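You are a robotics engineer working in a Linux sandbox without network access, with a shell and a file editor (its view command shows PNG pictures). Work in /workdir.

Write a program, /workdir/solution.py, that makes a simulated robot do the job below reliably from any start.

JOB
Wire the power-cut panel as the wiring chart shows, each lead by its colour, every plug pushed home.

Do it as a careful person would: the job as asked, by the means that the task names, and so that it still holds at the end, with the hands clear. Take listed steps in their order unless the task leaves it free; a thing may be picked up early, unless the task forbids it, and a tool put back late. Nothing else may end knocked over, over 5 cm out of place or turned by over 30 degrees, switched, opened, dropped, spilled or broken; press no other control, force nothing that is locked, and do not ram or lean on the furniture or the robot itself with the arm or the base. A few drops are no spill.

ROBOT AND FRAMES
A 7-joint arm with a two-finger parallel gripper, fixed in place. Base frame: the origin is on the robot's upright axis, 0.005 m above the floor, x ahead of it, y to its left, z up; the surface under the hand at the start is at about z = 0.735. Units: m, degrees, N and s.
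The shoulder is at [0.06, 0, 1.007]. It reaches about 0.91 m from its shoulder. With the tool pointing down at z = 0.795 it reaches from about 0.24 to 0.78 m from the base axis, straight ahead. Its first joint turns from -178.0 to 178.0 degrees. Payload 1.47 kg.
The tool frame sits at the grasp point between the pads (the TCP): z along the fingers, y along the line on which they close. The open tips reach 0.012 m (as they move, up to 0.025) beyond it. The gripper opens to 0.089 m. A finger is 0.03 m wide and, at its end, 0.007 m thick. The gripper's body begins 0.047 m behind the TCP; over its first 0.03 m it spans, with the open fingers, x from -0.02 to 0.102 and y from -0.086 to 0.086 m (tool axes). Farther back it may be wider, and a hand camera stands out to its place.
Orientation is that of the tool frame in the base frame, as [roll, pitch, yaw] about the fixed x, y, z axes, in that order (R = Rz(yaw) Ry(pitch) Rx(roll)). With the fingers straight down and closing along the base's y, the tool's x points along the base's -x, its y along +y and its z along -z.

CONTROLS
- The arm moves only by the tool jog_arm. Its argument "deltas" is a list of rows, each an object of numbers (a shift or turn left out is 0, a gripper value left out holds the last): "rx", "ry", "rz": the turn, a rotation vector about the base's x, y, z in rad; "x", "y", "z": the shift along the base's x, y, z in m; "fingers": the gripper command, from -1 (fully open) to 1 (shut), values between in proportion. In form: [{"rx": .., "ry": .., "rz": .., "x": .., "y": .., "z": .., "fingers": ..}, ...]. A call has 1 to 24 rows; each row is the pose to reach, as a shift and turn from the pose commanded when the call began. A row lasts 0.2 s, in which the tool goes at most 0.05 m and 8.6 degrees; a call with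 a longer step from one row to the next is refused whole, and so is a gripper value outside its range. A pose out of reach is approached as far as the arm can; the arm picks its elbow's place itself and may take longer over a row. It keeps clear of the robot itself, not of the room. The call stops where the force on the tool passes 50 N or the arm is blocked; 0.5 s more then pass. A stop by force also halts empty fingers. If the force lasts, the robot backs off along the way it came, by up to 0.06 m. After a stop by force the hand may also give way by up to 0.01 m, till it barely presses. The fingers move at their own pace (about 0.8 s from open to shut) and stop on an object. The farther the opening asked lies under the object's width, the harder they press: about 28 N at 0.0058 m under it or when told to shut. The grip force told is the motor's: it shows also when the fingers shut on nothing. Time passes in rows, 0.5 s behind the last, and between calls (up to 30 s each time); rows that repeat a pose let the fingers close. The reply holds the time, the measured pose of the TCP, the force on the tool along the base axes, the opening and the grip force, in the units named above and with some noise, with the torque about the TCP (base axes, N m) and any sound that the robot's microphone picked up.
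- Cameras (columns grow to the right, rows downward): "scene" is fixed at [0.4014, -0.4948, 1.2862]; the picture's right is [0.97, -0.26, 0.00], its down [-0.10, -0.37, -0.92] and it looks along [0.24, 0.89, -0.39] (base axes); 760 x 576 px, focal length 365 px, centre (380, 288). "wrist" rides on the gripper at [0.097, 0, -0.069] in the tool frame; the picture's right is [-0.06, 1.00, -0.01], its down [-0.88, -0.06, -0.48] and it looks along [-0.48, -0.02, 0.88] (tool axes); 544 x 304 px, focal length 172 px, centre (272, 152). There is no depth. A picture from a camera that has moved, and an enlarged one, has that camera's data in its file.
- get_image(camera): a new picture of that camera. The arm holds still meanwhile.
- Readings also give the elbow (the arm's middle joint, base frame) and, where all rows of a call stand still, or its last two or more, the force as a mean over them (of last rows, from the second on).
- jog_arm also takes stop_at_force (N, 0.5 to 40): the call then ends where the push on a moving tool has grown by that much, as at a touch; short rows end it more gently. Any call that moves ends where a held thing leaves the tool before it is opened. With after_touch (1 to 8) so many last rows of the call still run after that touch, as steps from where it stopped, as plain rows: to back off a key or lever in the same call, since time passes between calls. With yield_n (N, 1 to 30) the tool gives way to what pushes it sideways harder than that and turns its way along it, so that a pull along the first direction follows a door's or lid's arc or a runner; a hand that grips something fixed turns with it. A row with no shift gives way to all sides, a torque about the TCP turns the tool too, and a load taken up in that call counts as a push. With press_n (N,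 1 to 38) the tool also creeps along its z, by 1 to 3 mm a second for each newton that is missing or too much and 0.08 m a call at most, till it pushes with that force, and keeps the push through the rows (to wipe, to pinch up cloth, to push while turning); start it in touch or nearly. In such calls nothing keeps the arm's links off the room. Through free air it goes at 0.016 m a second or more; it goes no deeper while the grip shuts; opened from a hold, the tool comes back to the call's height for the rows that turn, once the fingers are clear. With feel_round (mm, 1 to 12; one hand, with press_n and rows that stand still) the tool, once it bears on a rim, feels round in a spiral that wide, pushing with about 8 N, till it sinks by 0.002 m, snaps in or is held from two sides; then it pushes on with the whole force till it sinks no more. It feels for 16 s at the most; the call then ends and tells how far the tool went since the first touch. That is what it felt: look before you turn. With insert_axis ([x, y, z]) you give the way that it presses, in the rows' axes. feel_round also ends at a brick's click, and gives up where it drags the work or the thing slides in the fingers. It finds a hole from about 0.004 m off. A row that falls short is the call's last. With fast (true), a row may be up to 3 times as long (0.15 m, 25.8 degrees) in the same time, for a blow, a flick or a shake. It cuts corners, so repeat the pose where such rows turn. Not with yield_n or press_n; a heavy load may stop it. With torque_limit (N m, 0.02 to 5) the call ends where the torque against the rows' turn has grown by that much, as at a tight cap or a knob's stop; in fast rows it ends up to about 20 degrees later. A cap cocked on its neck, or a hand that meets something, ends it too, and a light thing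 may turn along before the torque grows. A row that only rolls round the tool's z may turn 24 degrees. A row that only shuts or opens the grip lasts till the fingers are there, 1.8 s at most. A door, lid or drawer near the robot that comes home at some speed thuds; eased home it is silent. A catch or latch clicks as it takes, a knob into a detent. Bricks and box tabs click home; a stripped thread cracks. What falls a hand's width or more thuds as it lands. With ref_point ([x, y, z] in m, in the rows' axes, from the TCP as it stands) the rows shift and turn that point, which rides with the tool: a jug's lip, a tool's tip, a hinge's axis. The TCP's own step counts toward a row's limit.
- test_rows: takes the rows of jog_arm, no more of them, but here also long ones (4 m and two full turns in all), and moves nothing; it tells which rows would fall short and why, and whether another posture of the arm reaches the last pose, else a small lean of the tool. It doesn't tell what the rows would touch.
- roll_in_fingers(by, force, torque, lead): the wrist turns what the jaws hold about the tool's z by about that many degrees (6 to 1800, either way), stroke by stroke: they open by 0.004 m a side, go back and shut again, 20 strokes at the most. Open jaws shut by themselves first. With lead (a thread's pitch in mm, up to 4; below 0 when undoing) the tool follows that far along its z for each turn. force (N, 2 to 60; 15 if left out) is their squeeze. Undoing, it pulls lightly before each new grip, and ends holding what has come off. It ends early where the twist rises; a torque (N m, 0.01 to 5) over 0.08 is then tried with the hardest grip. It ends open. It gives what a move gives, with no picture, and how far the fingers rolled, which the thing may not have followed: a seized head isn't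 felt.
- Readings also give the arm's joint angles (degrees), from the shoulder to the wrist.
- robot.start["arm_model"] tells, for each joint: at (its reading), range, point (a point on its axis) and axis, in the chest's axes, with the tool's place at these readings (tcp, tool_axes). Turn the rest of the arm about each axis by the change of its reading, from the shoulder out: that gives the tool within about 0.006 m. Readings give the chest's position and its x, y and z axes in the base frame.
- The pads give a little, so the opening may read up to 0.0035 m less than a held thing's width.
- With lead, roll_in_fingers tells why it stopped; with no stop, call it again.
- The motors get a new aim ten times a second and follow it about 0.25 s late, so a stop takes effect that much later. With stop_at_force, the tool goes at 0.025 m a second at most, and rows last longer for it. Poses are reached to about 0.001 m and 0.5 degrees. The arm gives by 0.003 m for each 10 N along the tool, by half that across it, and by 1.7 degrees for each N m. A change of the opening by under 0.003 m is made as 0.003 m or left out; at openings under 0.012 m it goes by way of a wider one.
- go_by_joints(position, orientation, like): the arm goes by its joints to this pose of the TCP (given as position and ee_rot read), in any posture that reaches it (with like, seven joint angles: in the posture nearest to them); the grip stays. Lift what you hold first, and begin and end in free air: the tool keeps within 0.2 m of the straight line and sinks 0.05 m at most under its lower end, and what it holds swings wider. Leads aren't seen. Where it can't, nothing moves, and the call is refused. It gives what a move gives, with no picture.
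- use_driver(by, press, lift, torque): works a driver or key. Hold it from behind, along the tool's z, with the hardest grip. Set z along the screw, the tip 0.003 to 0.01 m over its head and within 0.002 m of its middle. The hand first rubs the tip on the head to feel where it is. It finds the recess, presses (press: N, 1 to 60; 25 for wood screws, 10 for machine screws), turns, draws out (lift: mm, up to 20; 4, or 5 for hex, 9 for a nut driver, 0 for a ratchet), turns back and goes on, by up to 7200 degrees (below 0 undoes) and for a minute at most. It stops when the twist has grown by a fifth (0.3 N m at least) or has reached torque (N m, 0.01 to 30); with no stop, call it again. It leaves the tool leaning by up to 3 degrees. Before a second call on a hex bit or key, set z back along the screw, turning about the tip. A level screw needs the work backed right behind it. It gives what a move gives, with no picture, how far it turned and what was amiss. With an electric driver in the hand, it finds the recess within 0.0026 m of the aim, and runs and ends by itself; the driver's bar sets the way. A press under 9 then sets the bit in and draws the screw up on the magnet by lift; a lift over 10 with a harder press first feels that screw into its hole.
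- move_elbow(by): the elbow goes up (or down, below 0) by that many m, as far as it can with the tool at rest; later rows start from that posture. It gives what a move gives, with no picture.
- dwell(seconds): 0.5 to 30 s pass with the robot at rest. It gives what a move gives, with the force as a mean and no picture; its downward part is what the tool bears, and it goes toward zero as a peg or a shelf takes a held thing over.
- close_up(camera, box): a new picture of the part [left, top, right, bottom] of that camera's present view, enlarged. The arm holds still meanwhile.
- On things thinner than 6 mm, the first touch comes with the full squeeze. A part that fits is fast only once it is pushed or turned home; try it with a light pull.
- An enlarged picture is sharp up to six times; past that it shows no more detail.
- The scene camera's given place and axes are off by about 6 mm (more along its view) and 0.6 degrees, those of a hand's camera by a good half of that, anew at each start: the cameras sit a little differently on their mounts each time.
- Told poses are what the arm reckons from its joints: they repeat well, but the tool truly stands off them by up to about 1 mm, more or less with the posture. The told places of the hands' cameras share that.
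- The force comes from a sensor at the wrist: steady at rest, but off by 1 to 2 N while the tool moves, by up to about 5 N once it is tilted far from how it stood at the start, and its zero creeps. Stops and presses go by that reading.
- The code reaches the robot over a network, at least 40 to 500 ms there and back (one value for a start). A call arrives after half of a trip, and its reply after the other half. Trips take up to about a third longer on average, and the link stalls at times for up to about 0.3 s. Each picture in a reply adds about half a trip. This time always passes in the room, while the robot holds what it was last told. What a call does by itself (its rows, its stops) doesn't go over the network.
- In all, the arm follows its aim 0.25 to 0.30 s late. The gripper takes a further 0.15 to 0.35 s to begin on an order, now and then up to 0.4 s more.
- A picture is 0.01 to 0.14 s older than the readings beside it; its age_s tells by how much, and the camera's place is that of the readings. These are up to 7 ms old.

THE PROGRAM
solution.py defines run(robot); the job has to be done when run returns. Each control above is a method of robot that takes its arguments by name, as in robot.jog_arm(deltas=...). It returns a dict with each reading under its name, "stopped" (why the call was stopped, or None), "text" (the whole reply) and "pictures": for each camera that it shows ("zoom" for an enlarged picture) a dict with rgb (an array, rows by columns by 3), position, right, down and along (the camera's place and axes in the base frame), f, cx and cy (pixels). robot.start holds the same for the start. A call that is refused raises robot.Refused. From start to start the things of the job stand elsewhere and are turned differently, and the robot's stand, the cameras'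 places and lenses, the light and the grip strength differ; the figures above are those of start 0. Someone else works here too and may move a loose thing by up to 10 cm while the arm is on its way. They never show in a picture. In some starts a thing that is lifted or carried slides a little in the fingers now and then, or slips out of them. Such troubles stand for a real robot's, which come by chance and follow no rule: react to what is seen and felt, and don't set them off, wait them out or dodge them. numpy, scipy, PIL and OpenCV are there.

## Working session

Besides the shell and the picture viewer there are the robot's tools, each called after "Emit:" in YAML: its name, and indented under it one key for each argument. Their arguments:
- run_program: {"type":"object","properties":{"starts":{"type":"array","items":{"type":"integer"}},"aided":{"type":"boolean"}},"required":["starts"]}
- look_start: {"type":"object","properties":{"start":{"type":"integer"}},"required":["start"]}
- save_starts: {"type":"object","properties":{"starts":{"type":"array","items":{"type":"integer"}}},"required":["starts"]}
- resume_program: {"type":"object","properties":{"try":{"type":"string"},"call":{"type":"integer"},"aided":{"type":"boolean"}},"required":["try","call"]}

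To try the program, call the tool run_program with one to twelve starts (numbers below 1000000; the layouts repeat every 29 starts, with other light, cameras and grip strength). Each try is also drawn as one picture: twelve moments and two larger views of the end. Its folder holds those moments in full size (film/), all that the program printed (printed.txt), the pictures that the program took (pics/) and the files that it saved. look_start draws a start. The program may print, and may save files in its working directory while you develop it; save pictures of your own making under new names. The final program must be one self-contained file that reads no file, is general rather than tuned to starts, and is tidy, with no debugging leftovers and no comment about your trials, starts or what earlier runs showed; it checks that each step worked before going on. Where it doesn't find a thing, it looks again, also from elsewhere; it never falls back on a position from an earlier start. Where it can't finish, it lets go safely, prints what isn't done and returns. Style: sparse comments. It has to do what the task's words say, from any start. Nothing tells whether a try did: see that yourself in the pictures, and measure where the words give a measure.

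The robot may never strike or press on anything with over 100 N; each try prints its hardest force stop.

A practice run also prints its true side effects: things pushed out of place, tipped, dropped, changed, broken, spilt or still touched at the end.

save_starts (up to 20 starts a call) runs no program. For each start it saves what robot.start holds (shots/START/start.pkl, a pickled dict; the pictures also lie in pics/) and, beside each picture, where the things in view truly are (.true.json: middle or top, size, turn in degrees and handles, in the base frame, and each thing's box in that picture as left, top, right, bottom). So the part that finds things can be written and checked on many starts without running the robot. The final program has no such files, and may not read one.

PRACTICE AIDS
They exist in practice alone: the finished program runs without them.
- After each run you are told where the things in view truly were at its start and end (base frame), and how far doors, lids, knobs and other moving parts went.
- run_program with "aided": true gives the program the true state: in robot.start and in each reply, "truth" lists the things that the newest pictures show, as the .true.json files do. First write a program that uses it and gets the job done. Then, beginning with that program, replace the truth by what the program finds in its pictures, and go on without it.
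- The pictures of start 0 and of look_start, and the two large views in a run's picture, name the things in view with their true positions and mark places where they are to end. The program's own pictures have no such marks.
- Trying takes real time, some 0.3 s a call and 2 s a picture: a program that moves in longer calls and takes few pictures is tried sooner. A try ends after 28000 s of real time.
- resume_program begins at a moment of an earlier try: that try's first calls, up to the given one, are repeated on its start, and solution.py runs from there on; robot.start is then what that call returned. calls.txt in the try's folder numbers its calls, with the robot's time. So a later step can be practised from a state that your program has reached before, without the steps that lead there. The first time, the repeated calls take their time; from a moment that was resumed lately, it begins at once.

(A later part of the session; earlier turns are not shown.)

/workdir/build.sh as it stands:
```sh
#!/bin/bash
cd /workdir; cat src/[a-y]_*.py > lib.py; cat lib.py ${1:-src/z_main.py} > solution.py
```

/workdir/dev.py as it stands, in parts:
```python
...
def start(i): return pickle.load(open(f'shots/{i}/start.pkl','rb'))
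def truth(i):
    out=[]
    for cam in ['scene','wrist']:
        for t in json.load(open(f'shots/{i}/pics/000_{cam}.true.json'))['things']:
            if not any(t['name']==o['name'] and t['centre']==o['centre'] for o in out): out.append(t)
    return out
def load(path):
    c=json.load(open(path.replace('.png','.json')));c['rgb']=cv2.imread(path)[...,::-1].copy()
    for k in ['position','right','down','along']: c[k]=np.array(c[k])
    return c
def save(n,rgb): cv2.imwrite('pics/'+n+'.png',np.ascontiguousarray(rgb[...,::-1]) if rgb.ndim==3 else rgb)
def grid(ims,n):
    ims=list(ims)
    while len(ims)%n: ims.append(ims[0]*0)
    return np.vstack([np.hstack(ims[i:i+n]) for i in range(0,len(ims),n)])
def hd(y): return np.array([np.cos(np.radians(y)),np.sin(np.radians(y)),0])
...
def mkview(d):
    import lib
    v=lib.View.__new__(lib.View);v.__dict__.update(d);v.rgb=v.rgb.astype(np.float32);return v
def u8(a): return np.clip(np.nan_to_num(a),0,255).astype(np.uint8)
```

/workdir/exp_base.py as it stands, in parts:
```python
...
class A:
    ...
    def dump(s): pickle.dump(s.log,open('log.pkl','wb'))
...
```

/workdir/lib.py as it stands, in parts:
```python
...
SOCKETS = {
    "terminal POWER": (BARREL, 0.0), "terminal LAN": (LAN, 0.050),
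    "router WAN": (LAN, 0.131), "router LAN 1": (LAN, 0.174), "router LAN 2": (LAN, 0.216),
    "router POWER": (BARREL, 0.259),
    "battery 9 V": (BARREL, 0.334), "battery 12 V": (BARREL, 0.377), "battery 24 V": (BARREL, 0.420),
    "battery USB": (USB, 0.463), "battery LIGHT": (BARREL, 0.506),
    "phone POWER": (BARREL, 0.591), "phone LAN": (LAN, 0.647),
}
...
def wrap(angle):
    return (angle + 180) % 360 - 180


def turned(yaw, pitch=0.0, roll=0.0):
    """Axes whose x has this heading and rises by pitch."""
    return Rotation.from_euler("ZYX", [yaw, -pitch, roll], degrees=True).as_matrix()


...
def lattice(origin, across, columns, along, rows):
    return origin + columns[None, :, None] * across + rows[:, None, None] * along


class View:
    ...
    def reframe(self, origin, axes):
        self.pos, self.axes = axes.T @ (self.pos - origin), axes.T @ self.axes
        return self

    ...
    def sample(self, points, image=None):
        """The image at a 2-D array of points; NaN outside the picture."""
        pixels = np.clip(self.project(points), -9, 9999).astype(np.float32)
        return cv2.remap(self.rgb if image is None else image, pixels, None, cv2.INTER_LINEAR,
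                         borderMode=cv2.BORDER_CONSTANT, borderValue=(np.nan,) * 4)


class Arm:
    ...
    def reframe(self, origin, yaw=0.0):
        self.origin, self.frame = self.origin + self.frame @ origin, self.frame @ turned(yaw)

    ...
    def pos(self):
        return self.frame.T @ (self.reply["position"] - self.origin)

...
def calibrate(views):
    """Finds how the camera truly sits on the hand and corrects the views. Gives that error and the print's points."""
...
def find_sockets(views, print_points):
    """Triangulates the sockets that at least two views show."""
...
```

```bash
cd /workdir && cat src/b_panel.py && cat src/z_collect.py && cat dev.py
```

```text
# ---------------------------------------------------------------- the panel

def spot_panel(view, yaws):
    """Best match of the row white - black - warm-coloured - grey that faces the base: score, origin, yaw."""
    cell = 0.005
    red, least, grey = view.rgb[..., 0], view.rgb[..., 1:].min(2), view.rgb.mean(2)
    warm = np.clip(((red - least) / (red + 25) - 0.15) / 0.25, 0, 1) * (red > view.rgb[..., 1])
    image = np.dstack([warm, np.log(grey + 15)]).astype(np.float32)
    columns, rows = np.arange(-0.9, 0.9, cell), np.arange(0.25, 1.05, cell)
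    best = (-1.0, None, None)
    for yaw in yaws:
        points = lattice(0.06 * Z, heading(yaw), columns, heading(yaw + 90), rows)
        top = view.sample(points, image)
        seen = np.isfinite(top[..., 0]).astype(np.float32)
        top = np.dstack([np.nan_to_num(top), seen])

        def patch(x, y, length, depth):
            mean = cv2.blur(top, (int(length / cell) | 1, int(depth / cell) | 1), borderType=cv2.BORDER_CONSTANT)
            mean = np.roll(mean, (-round(y / cell), -round(x / cell)), (0, 1))
            return np.where(mean[..., 2:] > 0.5, mean[..., :2] / np.maximum(mean[..., 2:], 0.5), np.nan)

        terminal, router = patch(0.025, 0.04, 0.10, 0.07), patch(0.195, 0.05, 0.17, 0.09)
        battery, phone = patch(0.42, 0.05, 0.22, 0.10), patch(0.62, 0.05, 0.11, 0.09)
        around = (patch(0.42, -0.04, 0.22, 0.05) + np.nan_to_num(patch(0.42, 0.135, 0.22, 0.05))) / 2
        colour = battery[..., 0] - (router[..., 0] + phone[..., 0] + around[..., 0]) / 2
        shade = np.clip(terminal[..., 1] - router[..., 1], 0, 1.5)
        score = np.nan_to_num(colour * shade)
        if score.max() > best[0]:
            best = (score.max(), points.reshape(-1, 3)[score.argmax()] * [1, 1, 0], yaw)
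    return best


def edge_heading(view, middle, yaw):
    """The heading near yaw along which the panel's long edges run."""
    def sharpness(angle):
        points = lattice(middle + 0.05 * Z, heading(angle), np.arange(-0.33, 0.33, 0.003),
                         heading(angle + 90), np.arange(-0.05, 0.1, 0.001))
        return (np.nansum(np.diff(np.log(view.sample(points) + 15), axis=0), axis=1) ** 2).sum()

    return max(yaw + np.arange(-14, 14, 0.25), key=sharpness)


def panel_guesses(arm):
    """Rough places of the panel, each confirmed from above; the hand looks round if the first fails."""
    def views():
        yield View(arm.robot.start["pictures"]["scene"]).reframe(arm.origin, arm.frame)
        first = np.degrees(np.arctan2(*arm.robot.start["position"][1::-1]))
        for turn in (0, 40, 80, -40):
            arm.unwind(0.42 * heading(first + turn) + 0.33 * Z, first + turn, 15)
            yield arm.look()

    for view in views():
        score, origin, yaw = spot_panel(view, np.arange(-180, 180, 4.0))
        if score > 0.3:
            arm.unwind(origin + turned(yaw) @ [0.33, -0.12, 0.3], yaw + 90, 28)
            above = arm.look()
            _, origin, yaw = spot_panel(above, yaw + np.arange(-24, 24, 2.0))
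            score, origin, yaw = spot_panel(above, [edge_heading(above, origin + 0.33 * heading(yaw), yaw)])
            if score > 0.5:
                yield origin, yaw


def scan_panel(arm):
    """Pictures of the print and the sockets, with the hand turned three ways."""
    views = []
    stations = np.linspace(0.03, 0.62, 6)
    for yaw, lean, places in ((5, 22, stations), (90, 25, (0.46, 0.2)), (175, 3, stations)):
        for x in places:
            arm.camera_to(np.array([x, -0.13, 0.195]) + 0.055 * heading(yaw), yaw, lean, opening=0.014)
            views.append(arm.look(np.array([x, 0.012, 0.045]), arm.zoom_for(0.34, 0.16)))
    return views


def match_print(views):
    """Features on the devices' tops that two views share: the views' numbers and the rays in each."""
    cell, sift, found = 0.5 * MM, cv2.SIFT_create(contrastThreshold=0.02), []
    corner = np.array([-0.06, 0.075, 0.057])
    points = lattice(corner, X, np.arange(0, 0.78, cell), -Y, np.arange(0, 0.11, cell))
    for view in views:
        grey = view.sample(points).mean(2)
        inside = cv2.erode(np.isfinite(grey).astype(np.uint8), np.ones((15, 15)))
        keys, looks = sift.detectAndCompute(np.nan_to_num(grey).astype(np.uint8), inside)
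        places = corner + (np.reshape([key.pt for key in keys], (-1, 2)) - 0.25) @ [X, -Y] * cell
        found.append((places, looks, (places - view.pos) @ view.axes))
    pairs, rays = [], []
    for i, (places, looks, ray) in enumerate(found):
        for j, (places2, looks2, ray2) in enumerate(found[:i]):
            if min(len(places), len(places2)) < 2:
                continue
            good = [m for m, second in cv2.BFMatcher().knnMatch(looks, looks2, 2)
                    if m.distance < 0.7 * second.distance
                    and np.linalg.norm(places[m.queryIdx] - places2[m.trainIdx]) < 0.04]
            for m in sorted(good, key=lambda m: m.distance)[:40] if len(good) > 11 else []:
                pairs.append((i, j))
                rays.append((ray[m.queryIdx], ray2[m.trainIdx]))
    return np.array(pairs), np.array(rays)


def calibrate(views):
    """Finds how the camera truly sits on the hand and corrects the views. Gives that error and the print's points."""
    pairs, rays = match_print(views)
    if len(pairs) < 150:
        return None, None
    places, axes = np.array([v.pos for v in views]), np.array([v.axes for v in views])
    spread = np.r_[[4 * MM] * 3, [0.007] * 3, [0.25 * MM] * places.size]

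    def meet(unknown):
        error = unknown * spread
        eyes = (places + axes @ error[:3] + error[6:].reshape(-1, 3))[pairs]
        lines = np.einsum("nkij,nkj->nki", (axes @ Rotation.from_rotvec(error[3:6]).as_matrix())[pairs], rays)
        normal, base = np.cross(lines[:, 0], lines[:, 1]), eyes[:, 1] - eyes[:, 0]
        size = np.linalg.norm(normal, axis=1)
        reach = (np.cross(base, lines[:, 1]) * normal).sum(1) / size ** 2
        return (base * normal).sum(1) / size, eyes[:, 0] + reach[:, None] * lines[:, 0]

    unknown = np.zeros(len(spread))
    for noise in (3 * MM, 0.8 * MM, 0.25 * MM):
        unknown = least_squares(lambda u: np.r_[np.arctan(meet(u)[0] / noise), u], unknown, max_nfev=40).x
    error, (miss, points) = unknown * spread, meet(unknown)
    for view, sag in zip(views, error[6:].reshape(-1, 3)):
        view.correct(error[:6]).pos += sag
    return error[:6], points[abs(miss) < 0.3 * MM]


def rim_strength(face, kind, cell):
    """How much the face, a log-brightness picture, looks like a dark hole in a light rim on all four sides."""
    half = np.array(kind.rim) / 2
    x, z = np.meshgrid(*[np.arange(-n, n + 1) * cell for n in (half / cell).astype(int) + 5])
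    if kind is BARREL:
        outside, upright = np.hypot(x, z) - half[0], abs(x) > abs(z)
    else:
        outside, upright = np.maximum(abs(x) - half[0], abs(z) - half[1]), abs(x) - half[0] > abs(z) - half[1]
    rim, hole = np.exp(-(outside / (0.45 * MM)) ** 2), np.exp(-((outside + 1.3 * MM) / (0.45 * MM)) ** 2)
    sides = [upright & (x < 0), upright & (x > 0), ~upright & (z < 0), ~upright & (z > 0)]
    steps = [cv2.filter2D(face, -1, rim * side / rim[side].sum() - hole * side / hole[side].sum()) for side in sides]
    return np.prod(np.maximum(steps, 0), 0) ** 0.25


def nearest_point(eyes, through):
    """The point nearest to all these lines, and how far each passes from it."""
    lines = (through - eyes) / np.linalg.norm(through - eyes, axis=1)[:, None]
    across = np.eye(3) - lines[:, :, None] * lines[:, None]
    point = np.linalg.solve(across.sum(0), np.einsum("nij,nj->i", across, eyes))
    return point, np.linalg.norm(np.einsum("nij,nj->ni", across, point - eyes), axis=1)


def find_sockets(views, print_points):
    """Triangulates the sockets that at least two views show."""
    cell = 0.25 * MM
    top = np.median(print_points[print_points[:, 0] < 0.27, 2])
    front = np.percentile(print_points[print_points[:, 2] > top - 2 * MM, 1], 5) - 8 * MM
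    points = lattice(np.array([0, front, top - 0.0185]), X, np.arange(-0.06, 0.72, cell), Z, np.arange(-0.016, 0.016, cell))
    maps = {kind: [] for kind in (BARREL, LAN, USB)}
    for view in views:
        face = np.log(view.sample(points).mean(2) + 20)
        inside = cv2.erode(np.isfinite(face).astype(np.uint8), np.ones((49, 69)), borderValue=0)
        for kind in maps:
            maps[kind].append(inside * rim_strength(np.nan_to_num(face), kind, cell))
    xs = points[0, :, 0]
    along = {kind: ndimage.gaussian_filter1d(np.max(maps[kind], axis=(0, 1)) ** 2, 3 * MM / cell) for kind in maps}
    fits = [(shift, scale) for shift in np.arange(-0.04, 0.04, MM) for scale in np.arange(0.93, 1.07, 0.004)]
    shift, scale = max(fits, key=lambda f: sum(np.interp(f[0] + f[1] * x, xs, along[kind]) ** 0.5
                                               for kind, x in SOCKETS.values()))
    sockets = {}
    for name, (kind, x) in SOCKETS.items():
        window = abs(xs - shift - scale * x) < 0.012
        peaks = np.array([m[:, window].max() for m in maps[kind]])
        spots = np.array([points[:, window].reshape(-1, 3)[m[:, window].argmax()] for m in maps[kind]])
        use = list(np.flatnonzero(peaks > max(0.03, 0.3 * peaks.max())))
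        while len(use) > 1 and name not in sockets:
            point, miss = nearest_point(np.array([views[i].pos for i in use]), spots[use])
            if miss.max() < 0.7 * MM:
                sockets[name] = point
            use.pop(miss.argmax())
    return sockets


def run(robot):
    import pickle
    arm = Arm(robot)
    origin, yaw = next(panel_guesses(arm))
    arm.reframe(origin, yaw)
    views = scan_panel(arm)
    raw = pickle.dumps([v.__dict__ for v in views])
    err, pts = calibrate(views)
    arm.camera_error = err
    print(np.round(origin, 3), yaw, np.round(err * 1000, 1), len(pts), arm.reply['elbow'])
    tops = []
    arm.unwind(np.array([0.55, -0.2, 0.2]), 90, 20)
    for x in (0.76, 0.56, 0.37, 0.18, -0.01):
        ok = arm.camera_to(np.array([x, -0.11, 0.29]), 90, 20)
        if not ok: print('short', x, arm.reply['text'])
        tops.append(arm.look(np.array([x, -0.13, 0.0]), arm.zoom_for(0.56, 0.29)))
    sc = View(robot.start['pictures']['scene']).reframe(arm.origin, arm.frame)
    c = np.clip(sc.project(np.array([0.55, 0.2, 0.15])), [110, 84], [650, 492])
    chart = View(robot.close_up(camera='scene', box=[c[0]-110, c[1]-84, c[0]+110, c[1]+84])['pictures']['zoom']).reframe(arm.origin, arm.frame)
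    def pack(v): return dict(v, rgb=v['rgb'].astype(np.uint8))
    pickle.dump(dict(origin=arm.origin, frame=arm.frame, err=err, raw=[pack(v) for v in pickle.loads(raw)], tops=[pack(v.__dict__) for v in tops], chart=pack(chart.__dict__)), open('data.pkl', 'wb'))
import json,pickle,numpy as np,cv2
from scipy.spatial.transform import Rotation as Ro
np.set_printoptions(precision=4,suppress=True,linewidth=200)
def proj(c,P):
    d=np.asarray(P,float)-c['position']
    z=d@np.array(c['along'])
    return np.stack([c['cx']+c['f']*(d@np.array(c['right']))/z,c['cy']+c['f']*(d@np.array(c['down']))/z],-1),z
def ray(c,u,v):
    return np.array(c['along'])+np.array(c['right'])*(u-c['cx'])/c['f']+np.array(c['down'])*(v-c['cy'])/c['f']
def back(c,u,v,z):
    d=ray(c,u,v);p=np.array(c['position']);return p+d*(z-p[2])/d[2]
def ortho(c,o,ex,ey,w,h,res):
    X,Y=np.meshgrid(np.arange(w)*res,np.arange(h)*res)
    P=np.array(o)+X[...,None]*np.array(ex)+Y[...,None]*np.array(ey)
    uv,z=proj(c,P);uv[z<0.01]=-1e4
    uv=uv.astype(np.float32)-0.5
    return cv2.remap(np.ascontiguousarray(c['rgb']),uv[...,0],uv[...,1],cv2.INTER_CUBIC)
def start(i): return pickle.load(open(f'shots/{i}/start.pkl','rb'))
def truth(i):
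    out=[]
    for cam in ['scene','wrist']:
        for t in json.load(open(f'shots/{i}/pics/000_{cam}.true.json'))['things']:
            if not any(t['name']==o['name'] and t['centre']==o['centre'] for o in out): out.append(t)
    return out
def load(path):
    c=json.load(open(path.replace('.png','.json')));c['rgb']=cv2.imread(path)[...,::-1].copy()
    for k in ['position','right','down','along']: c[k]=np.array(c[k])
    return c
def save(n,rgb): cv2.imwrite('pics/'+n+'.png',np.ascontiguousarray(rgb[...,::-1]) if rgb.ndim==3 else rgb)
def grid(ims,n):
    ims=list(ims)
    while len(ims)%n: ims.append(ims[0]*0)
    return np.vstack([np.hstack(ims[i:i+n]) for i in range(0,len(ims),n)])
def hd(y): return np.array([np.cos(np.radians(y)),np.sin(np.radians(y)),0])
Z=np.array([0,0,1.])
def mkview(d):
    import lib
    v=lib.View.__new__(lib.View);v.__dict__.update(d);v.rgb=v.rgb.astype(np.float32);return v
def u8(a): return np.clip(np.nan_to_num(a),0,255).astype(np.uint8)
```

```bash
cd /workdir && cat exp_base.py; ls runs; ls pics | head -100; ls shots/0 shots/0/pics
```

```text
import numpy as np, time, pickle
from scipy.spatial.transform import Rotation as Ro
Z=np.array([0,0,1.])
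def tool(yaw,tilt=0,roll=0):
    return Ro.from_euler('z',yaw,degrees=True)*Ro.from_euler('x',roll,degrees=True)*Ro.from_euler('y',-tilt,degrees=True)*Ro.from_euler('x',180,degrees=True)
def hd(y): return np.array([np.cos(np.radians(y)),np.sin(np.radians(y)),0])
class A:
    def __init__(s,robot):
        s.r=robot;s.up(robot.start);s.log=[]
        w=robot.get_image(camera='wrist')['pictures']['wrist'];s.f=w['f']
        s.ct=s.R.inv().apply(np.array(w['position'])-s.p);s.cR=s.R.inv().apply([w['right'],w['down'],w['along']]).T
    def up(s,r):
        s.last=r;s.p=np.array(r['position']);s.R=Ro.from_euler('xyz',r['ee_rot'],degrees=True)
    def show(s,r):
        print(' | '.join(l for l in r['text'].split('\n') if not l.startswith(('chest','elbow','joints allow'))))
    def go(s,p,R=None,f=None,step=0.04,hold=0,**k):
        R=s.R if R is None else R
        d=np.array(p)-s.p;rv=(R*s.R.inv()).as_rotvec()
        n=min(24-hold,int(max(np.linalg.norm(d)/step,np.linalg.norm(rv)/0.13))+1)
        rows=[dict(zip(['x','y','z','rx','ry','rz'],map(float,np.r_[d,rv]*min(n,i+1)/n))) for i in range(n+hold)]
        if f is not None:
            for r in rows:r['fingers']=f
        r=s.r.jog_arm(deltas=rows,**k);s.up(r);s.show(r)
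        return r
    def home(s,p,R):
        az=np.degrees(np.arctan2(p[1],p[0]-0.06))
        r=s.r.go_by_joints(position=list(map(float,p)),orientation=list(R.as_euler('xyz',degrees=True)),like=[az,0,0,100,0,60,0]);s.up(r);s.show(r)
    def shot(s,P=None,zoom=1,tag=''):
        if P is None: r=s.r.get_image(camera='wrist');c=r['pictures']['wrist']
        else:
            q=s.cR.T@(s.R.inv().apply(P-s.p)-s.ct);u=272+s.f*q[0]/q[2];v=152+s.f*q[1]/q[2]
            w=272/zoom;h=152/zoom;u=np.clip(u,w,544-w);v=np.clip(v,h,304-h)
            r=s.r.close_up(camera='wrist',box=[float(x) for x in (u-w,v-h,u+w,v+h)]);c=r['pictures']['zoom']
        c=dict(c,tp=s.p,tR=s.R.as_matrix(),tag=tag,truth=r.get('truth'));s.log.append(c);s.rep=r;return c
    def cam(s,C,R):
        return s.go(C-R.apply(s.ct),R,hold=1)
    def dump(s): pickle.dump(s.log,open('log.pkl','wb'))
S0=np.array([0.0874,0.6678,0.7695]);U=hd(-32.3);N=hd(57.7);NY=57.7
SX=np.array([0,50,131,174,216,259,334,377,420,463,506,591,647])/1000
def brief(r,ref):
    p=np.array(r['position'])-ref;F=np.array(r.get('mean force',r['wrist_force']))
    extra=[l for l in r['text'].split('\n') if not l.startswith(('chest','elbow','joint','t:','position','ee_rot','wrist_f','mean f','torque','opening','grip_f'))]
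    print('p %.1f %.1f %.1f F %.1f %.1f %.1f o %.1f g %.0f'%(p@U*1e3,p@N*1e3,p[2]*1e3,F@U,F@N,F[2],r['opening']*1e3,r['grip_force']),extra or '')
def fw(w): return float(1-2*w/0.0888)
def pick(a,P,yaw,w,T=10,clear=0.002):
    P=np.array(P);R=tool(yaw,T);g=P-hd(yaw)*0.0075;g[2]=0.735+0.0272+clear
    a.go(g+Z*0.1,R,f=fw(w+0.012))
    a.go(g+Z*0.02,R,hold=2);a.go(g,R,step=0.005,hold=2)
    brief(a.go(g,R,f=1,hold=6),g)
    h=a.R.inv().apply(P-a.p);h[1]=0
    a.go(g+Z*0.04,R,step=0.01)
    return h
def probe(a,h,si,tip,du,dz,dyaw=0,dt=0,roll=0,T=10):
    R=tool(NY+dyaw,T+dt,roll);S=S0+U*SX[si];ax=tool(0,T).inv().apply([1,0,0])
    E=S-R.apply(h+ax*(0.014+tip))
    a.go(E-N*0.004+U*du+Z*dz,R,step=0.01,hold=1);a.go(E-N*0.003+U*du+Z*dz,R,step=0.01,hold=1);p=a.p-E
    r=a.r.jog_arm(deltas=[dict(x=N[0]*0.002*min(i+1,6),y=N[1]*0.002*min(i+1,6)) for i in range(8)]);a.up(r)
    print('du %.1f dz %.1f'%(p@U*1e3,p[2]*1e3),dyaw,dt,roll,end=' -> ');brief(r,E)
    r=a.r.jog_arm(deltas=[dict(x=-N[0]*0.005*(i+1),y=-N[1]*0.005*(i+1)) for i in range(3)]);a.up(r)
003_start0
004_start0
005_start0
006_start0
007_start0
007_start3
008_start0
008_start1
008_start10
008_start11
008_start2
008_start3
008_start4
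008_start5
008_start6
008_start7
008_start8
008_start9
009_start0
009_start1
009_start10
009_start13
009_start8
m1.png
m2.png
m3.png
shots/0:
pics
start.pkl

shots/0/pics:
000_scene.json
000_scene.png
000_scene.true.json
000_wrist.json
000_wrist.png
000_wrist.true.json
```

```bash
cd /workdir && sed -i 's/(BARREL, 0.591), "phone LAN": (LAN, 0.647)/(BARREL, 0.592), "phone LAN": (LAN, 0.648)/' src/a_base.py && ./build.sh src/z_collect.py && cat > t3.py <<'EOF'
import dev,pickle,numpy as np,glob
from lib import *
import lib
out={}
for f in sorted(glob.glob('runs/00[89]*/data.pkl')):
    d=pickle.load(open(f,'rb'))
    views=[dev.mkview(v) for v in d['raw']]
    err,pts=calibrate(views)
    s=find_sockets(views,pts)
    P=np.array(list(s.values()));xs=np.array([SOCKETS[k][1] for k in s])
    A=np.c_[np.ones(len(xs)),xs]
    r=least_squares(lambda u:(A@u.reshape(2,3)-P).ravel(),np.linalg.lstsq(A,P,rcond=None)[0].ravel(),loss='cauchy',f_scale=0.0003)
    u=r.x.reshape(2,3)
    print(f,len(s),u.ravel());print(np.round(-r.fun.reshape(-1,3).T*1000,1))
    out[f]=(u,s)
pickle.dump(out,open('sock.pkl','wb'))
EOF
python t3.py; cat runs/009_start0/calls.txt | head -20; ls runs/009_start0; cat shots/0/pics/000_scene.true.json | head -60
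```

```text
runs/008_start11/data.pkl 13 [ 0.0036  0.0082  0.0476  1.0014 -0.0028  0.0002]
[[-0.  -0.1 -0.   0.   0.  -0.1 -0.   0.2  0.1  0.1  0.  -0.  -0.2]
 [ 0.  -0.4  0.1 -0.1 -0.1  0.2  0.4  0.1  0.  -0.1 -0.1 -0.1  0.1]
 [-0.2  0.4 -0.2  0.1  0.2 -0.1 -0.3  0.1  0.1  0.1 -0.   0.  -0.1]]
runs/008_start2/data.pkl 13 [-0.0014  0.0222  0.0345  1.0005  0.0018 -0.0008]
[[ 0.2  0.1 -0.1 -0.2 -0.1 -0.1 -0.1  0.   0.1  0.1  0.  -0.   0. ]
 [ 0.4 -0.  -0.1 -0.   0.  -0.1  0.1 -0.  -0.  -0.  -0.3  0.   0.2]
 [-0.3  0.1  0.1 -0.  -0.   0.1 -0.1  0.  -0.1  0.1  0.3 -0.  -0.1]]
runs/008_start3/data.pkl 13 [ 0.0008 -0.0137  0.0463  0.9998  0.0057 -0.0009]
[[ 0.1 -0.4 -0.  -0.1  0.   0.   0.   0.2  0.  -0.  -0.1 -0.1  0. ]
 [-0.3 -0.4  0.1  0.1  0.2  0.4  0.2 -0.  -0.1 -0.2 -0.2 -0.   0.1]
 [ 0.4  0.6 -0.1  0.  -0.1 -0.3 -0.2 -0.   0.1  0.1  0.2  0.1 -0. ]]
runs/008_start6/data.pkl 13 [-0.0036 -0.0022  0.047   1.      0.0132  0.    ]
[[-0.1 -0.1  0.1  0.1  0.1 -0.   0.   0.   0.  -0.  -0.2  0.  -0. ]
 [-0.1 -0.3  0.2  0.2  0.1  0.   0.  -0.1 -0.2 -0.  -0.   0.2 -0. ]
 [-0.   0.4 -0.2 -0.1 -0.1  0.   0.   0.1  0.2  0.1  0.1 -0.2 -0. ]]
runs/008_start7/data.pkl 13 [-0.002  -0.0085  0.0327  0.9994 -0.0068  0.0015]
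[[-0.   0.2 -0.  -0.  -0.  -0.1 -0.1  0.1  0.   0.   0.  -0.  -0. ]
 [ 0.2  0.3 -0.2 -0.4 -0.3 -0.2 -0.   0.1  0.2  0.1  0.1  0.  -0.2]
 [-0.1 -0.3  6.4  0.7  0.5  0.4  0.1 -0.  -0.2 -0.1 -0.1 -0.1  0.2]]
runs/009_start0/data.pkl 13 [-0.0078 -0.0037  0.0338  1.0001  0.0009  0.0002]
[[-0.1  0.  -0.   0.   0.   0.1  0.1  0.1  0.   0.  -0.1 -0.1 -0. ]
 [ 0.1  0.  -0.  -0.1 -0.  -0.1  0.   0.  -0.1 -0.   0.1  0.  -0. ]
 [-0.1 -0.1  0.1  0.2  0.   0.1 -0.1 -0.1  0.   0.  -0.1  0.   0. ]]
runs/009_start1/data.pkl 13 [-0.0035 -0.0006  0.0428  0.9988  0.0032  0.0007]
[[-0.1  0.1 -0.1 -0.   0.   0.  -0.   0.2  0.1  0.1 -0.  -0.1 -0. ]
 [ 0.1  0.1 -0.1 -0.1 -0.   0.2 -0.  -0.2 -0.2  0.1  0.1  0.1 -0. ]
 [-0.  -0.2  0.   0.   0.  -0.2  0.2  0.2  0.3 -0.1 -0.1 -0.2  0. ]]
runs/009_start10/data.pkl 13 [-0.004   0.0008  0.0348  0.9975  0.0043  0.001 ]
[[ 0.1  0.1  0.   0.  -0.2  2.  -0.4 -0.1 -0.1  0.1 -0.   0.   0.2]
 [-1.3  0.   0.1 -0.1 -0.   0.1  0.1  0.1 -0.1 -0.1  0.1  0.  -0.1]
 [ 1.5 -0.1 -0.1  0.2  0.2  7.4  0.1 -0.3 -0.  -0.1 -0.2  0.   0.2]]
runs/009_start13/data.pkl 13 [-0.0117 -0.0084  0.047   1.0015 -0.0056  0.0006]
[[ 0.  -0.1 -0.  -0.1 -0.   0.1  0.1  0.   0.1  0.1  0.  -0.1 -0.1]
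 [-0.1 -0.4  0.   0.2  0.1  0.1  0.   0.1  0.1 -0.  -0.1 -0.2 -0. ]
 [ 0.5  0.6  0.1 -0.3 -0.1 -0.2  0.  -0.1 -0.2  0.   0.1  0.3  0. ]]
runs/009_start8/data.pkl 13 [ 0.0026  0.0043  0.0306  0.9999  0.003  -0.0003]
[[ 0.1  0.   0.  -0.1 -0.1 -0.1 -0.   0.  -0.   0.1  0.1 -0.  -0. ]
 [-0.5  0.1 -0.1 -0.   0.   0.1  0.2  0.1  0.1  0.1 -0.  -0.1 -0.2]
 [ 0.6 -0.1  0.2  0.  -0.  -0.1 -0.2 -0.1 -0.1 -0.1  0.1  0.1  0.1]]
1 3.6 s go_by_joints
2 3.7 s get_image
3 8.6 s jog_arm
4 8.7 s close_up
5 10.3 s jog_arm
6 10.4 s close_up
7 12.1 s jog_arm
8 12.2 s close_up
9 13.7 s jog_arm
10 13.9 s close_up
11 15.4 s jog_arm
12 15.6 s close_up
13 17.1 s jog_arm
14 17.3 s close_up
15 20.8 s jog_arm
16 21.0 s close_up
17 23.3 s jog_arm
18 23.5 s close_up
19 27.0 s jog_arm
20 27.2 s close_up
calls.txt
data.pkl
film
film.png
pics
printed.txt
solution.py
{"time_s": 0.0, "things": [{"name": "red lead", "centre": [0.22, 0.38, 0.737], "corners": [[0.041, 0.499, 0.741], [0.391, 0.239, 0.741], [0.391, 0.239, 0.741], [0.041, 0.499, 0.741]], "top_z": 0.741, "box": [165, 347, 297, 392]}, {"name": "red plug", "centre": [0.02, 0.503, 0.741], "size": [0.012, 0.012, 0.048], "yaw": 79.0, "tilt": 90, "foot_top_z": [0.735, 0.747], "box": [147, 349, 165, 355]}, {"name": "red plug", "centre": [0.413, 0.236, 0.741], "size": [0.012, 0.012, 0.048], "yaw": -96.0, "tilt": 90, "foot_top_z": [0.735, 0.747], "box": [297, 383, 317, 391]}, {"name": "black lead", "centre": [0.228, 0.505, 0.738], "corners": [[0.13, 0.595, 0.741], [0.13, 0.595, 0.741], [0.355, 0.458, 0.741], [0.355, 0.458, 0.741]], "top_z": 0.741, "box": [204, 330, 280, 346]}, {"name": "black plug", "centre": [0.121, 0.615, 0.741], "size": [0.012, 0.012, 0.048], "yaw": 24.0, "tilt": 90, "foot_top_z": [0.735, 0.747], "box": [199, 324, 206, 331]}, {"name":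 "black plug", "centre": [0.376, 0.454, 0.741], "size": [0.012, 0.012, 0.048], "yaw": -101.0, "tilt": 90, "foot_top_z": [0.735, 0.747], "box": [280, 340, 297, 345]}, {"name": "yellow lead", "centre": [0.149, 0.528, 0.738], "corners": [[0.034, 0.58, 0.742], [0.034, 0.58, 0.742], [0.25, 0.451, 0.741], [0.25, 0.451, 0.741]], "top_z": 0.742, "box": [169, 336, 241, 350]}, {"name": "yellow plug", "centre": [0.011, 0.586, 0.741], "size": [0.015, 0.013, 0.051], "yaw": 75.0, "tilt": 90, "foot_top_z": [0.735, 0.748], "box": [151, 334, 170, 340]}, {"name": "yellow plug", "centre": [0.272, 0.442, 0.741], "size": [0.015, 0.013, 0.051], "yaw": -113.0, "tilt": 90, "foot_top_z": [0.735, 0.748], "box": [241, 346, 260, 353]}, {"name": "blue lead", "centre": [0.44, 0.307, 0.738], "corners": [[0.177, 0.438, 0.743], [0.177, 0.438, 0.743], [0.673, 0.141, 0.742], [0.673, 0.141, 0.742]], "top_z": 0.743, "box": [214, 355, 425, 393]}, {"name": "blue plug", "centre": [0.156, 0.449, 0.742], "size": [0.015, 0.013, 0.051], "yaw": 63.0, "tilt": 87, "foot_top_z": [0.734, 0.75], "box": [196, 351, 215, 358]}, {"name": "blue plug", "centre": [0.682, 0.119, 0.741], "size": [0.015, 0.013, 0.051], "yaw": -157.0, "tilt": 90, "foot_top_z": [0.735, 0.748], "box": [424, 391, 443, 406]}, {"name": "white lead", "centre": [0.527, 0.295, 0.739], "corners": [[0.429, 0.328, 0.74], [0.432, 0.324, 0.74], [0.634, 0.264, 0.742], [0.634, 0.264, 0.742]], "top_z": 0.742, "box": [311, 362, 393, 369]}, {"name": "white plug", "centre": [0.416, 0.345, 0.74], "size": [0.017, 0.01, 0.047], "yaw": 39.0, "tilt": 90, "foot_top_z": [0.735, 0.745], "box": [298, 357, 312, 366]}, {"name": "white plug", "centre": [0.655, 0.258, 0.742], "size": [0.012, 0.012, 0.048], "yaw": -107.0, "tilt": 88, "foot_top_z": [0.735, 0.749], "box": [393, 362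, 411, 369]}, {"name": "green lead", "centre": [0.617, 0.277, 0.739], "corners": [[0.493, 0.393, 0.741], [0.493, 0.393, 0.741], [0.712, 0.214, 0.737], [0.736, 0.274, 0.755]], "top_z": 0.755, "box": [332, 347, 433, 376]}]}
```

```bash
cd /workdir && cat >> dev.py <<'EOF'

def dataset(f):
    """tops in the refined panel frame (z=0 at true table), truth plugs in that frame"""
    import lib,re
    d=pickle.load(open(f,'rb'));u,s=pickle.load(open('sock.pkl','rb'))[f]
    k=int(re.search(r'start(\d+)',f).group(1))
    tr=[t for t in truth(k) if 'plug' in t['name']]
    tz=np.median([t['foot_top_z'][0] for t in tr])
    o=u[0].copy();yaw=np.degrees(np.arctan2(u[1,1],u[1,0]))
    sh=o[2]-(tz-d['origin'][2]);o[2]=tz-d['origin'][2]
    tops=[mkview(v).reframe(o,lib.turned(yaw)) for v in d['tops']]
    O=d['origin']+d['frame']@o;F=d['frame']@lib.turned(yaw)
    fy=np.degrees(np.arctan2(F[1,0],F[0,0]))
    pl=[]
    for t in tr:
        y=t['yaw']+90-fy;c=F.T@(np.array(t['centre'])-O)
        tip=t['size'][2]-0.038
        pl.append((t['name'].split()[0],c+hd(y)*(0.01-tip)/2,lib.wrap(y),t['size'][:2]))
    return k,tops,pl,sh
EOF
cat > t4.py <<'EOF'
import dev,pickle,numpy as np,glob,cv2
from lib import *
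ims=[]
for f in sorted(glob.glob('runs/00[89]*/data.pkl')):
    k,tops,pl,sh=dev.dataset(f)
    pts=lattice(np.array([-0.18,0.06,0.006]),X,np.arange(0,1.15,0.001),-Y,np.arange(0,0.38,0.001))
    S=np.array([v.sample(pts) for v in tops]);D=np.array([np.where(np.isfinite(s[...,0]),abs(pts[...,0]-v.pos[0]),9) for s,v in zip(S,tops)])
    m=dev.u8(np.take_along_axis(S,D.argmin(0)[None,...,None],0)[0]).copy()
    cv2.putText(m,str(k),(5,20),0,0.7,(255,0,255),2)
    print(k,round(sh*1000,1),len(pl))
    ims.append(m)
dev.save('m1',dev.grid(ims[:4],1));dev.save('m2',dev.grid(ims[4:7],1));dev.save('m3',dev.grid(ims[7:],1))
EOF
python t4.py
```

```text
11 35.6 10
2 33.5 10
3 32.3 10
6 34.0 10
7 34.7 10
0 33.8 10
1 31.8 10
10 30.8 10
13 34.0 10
8 34.6 10
```

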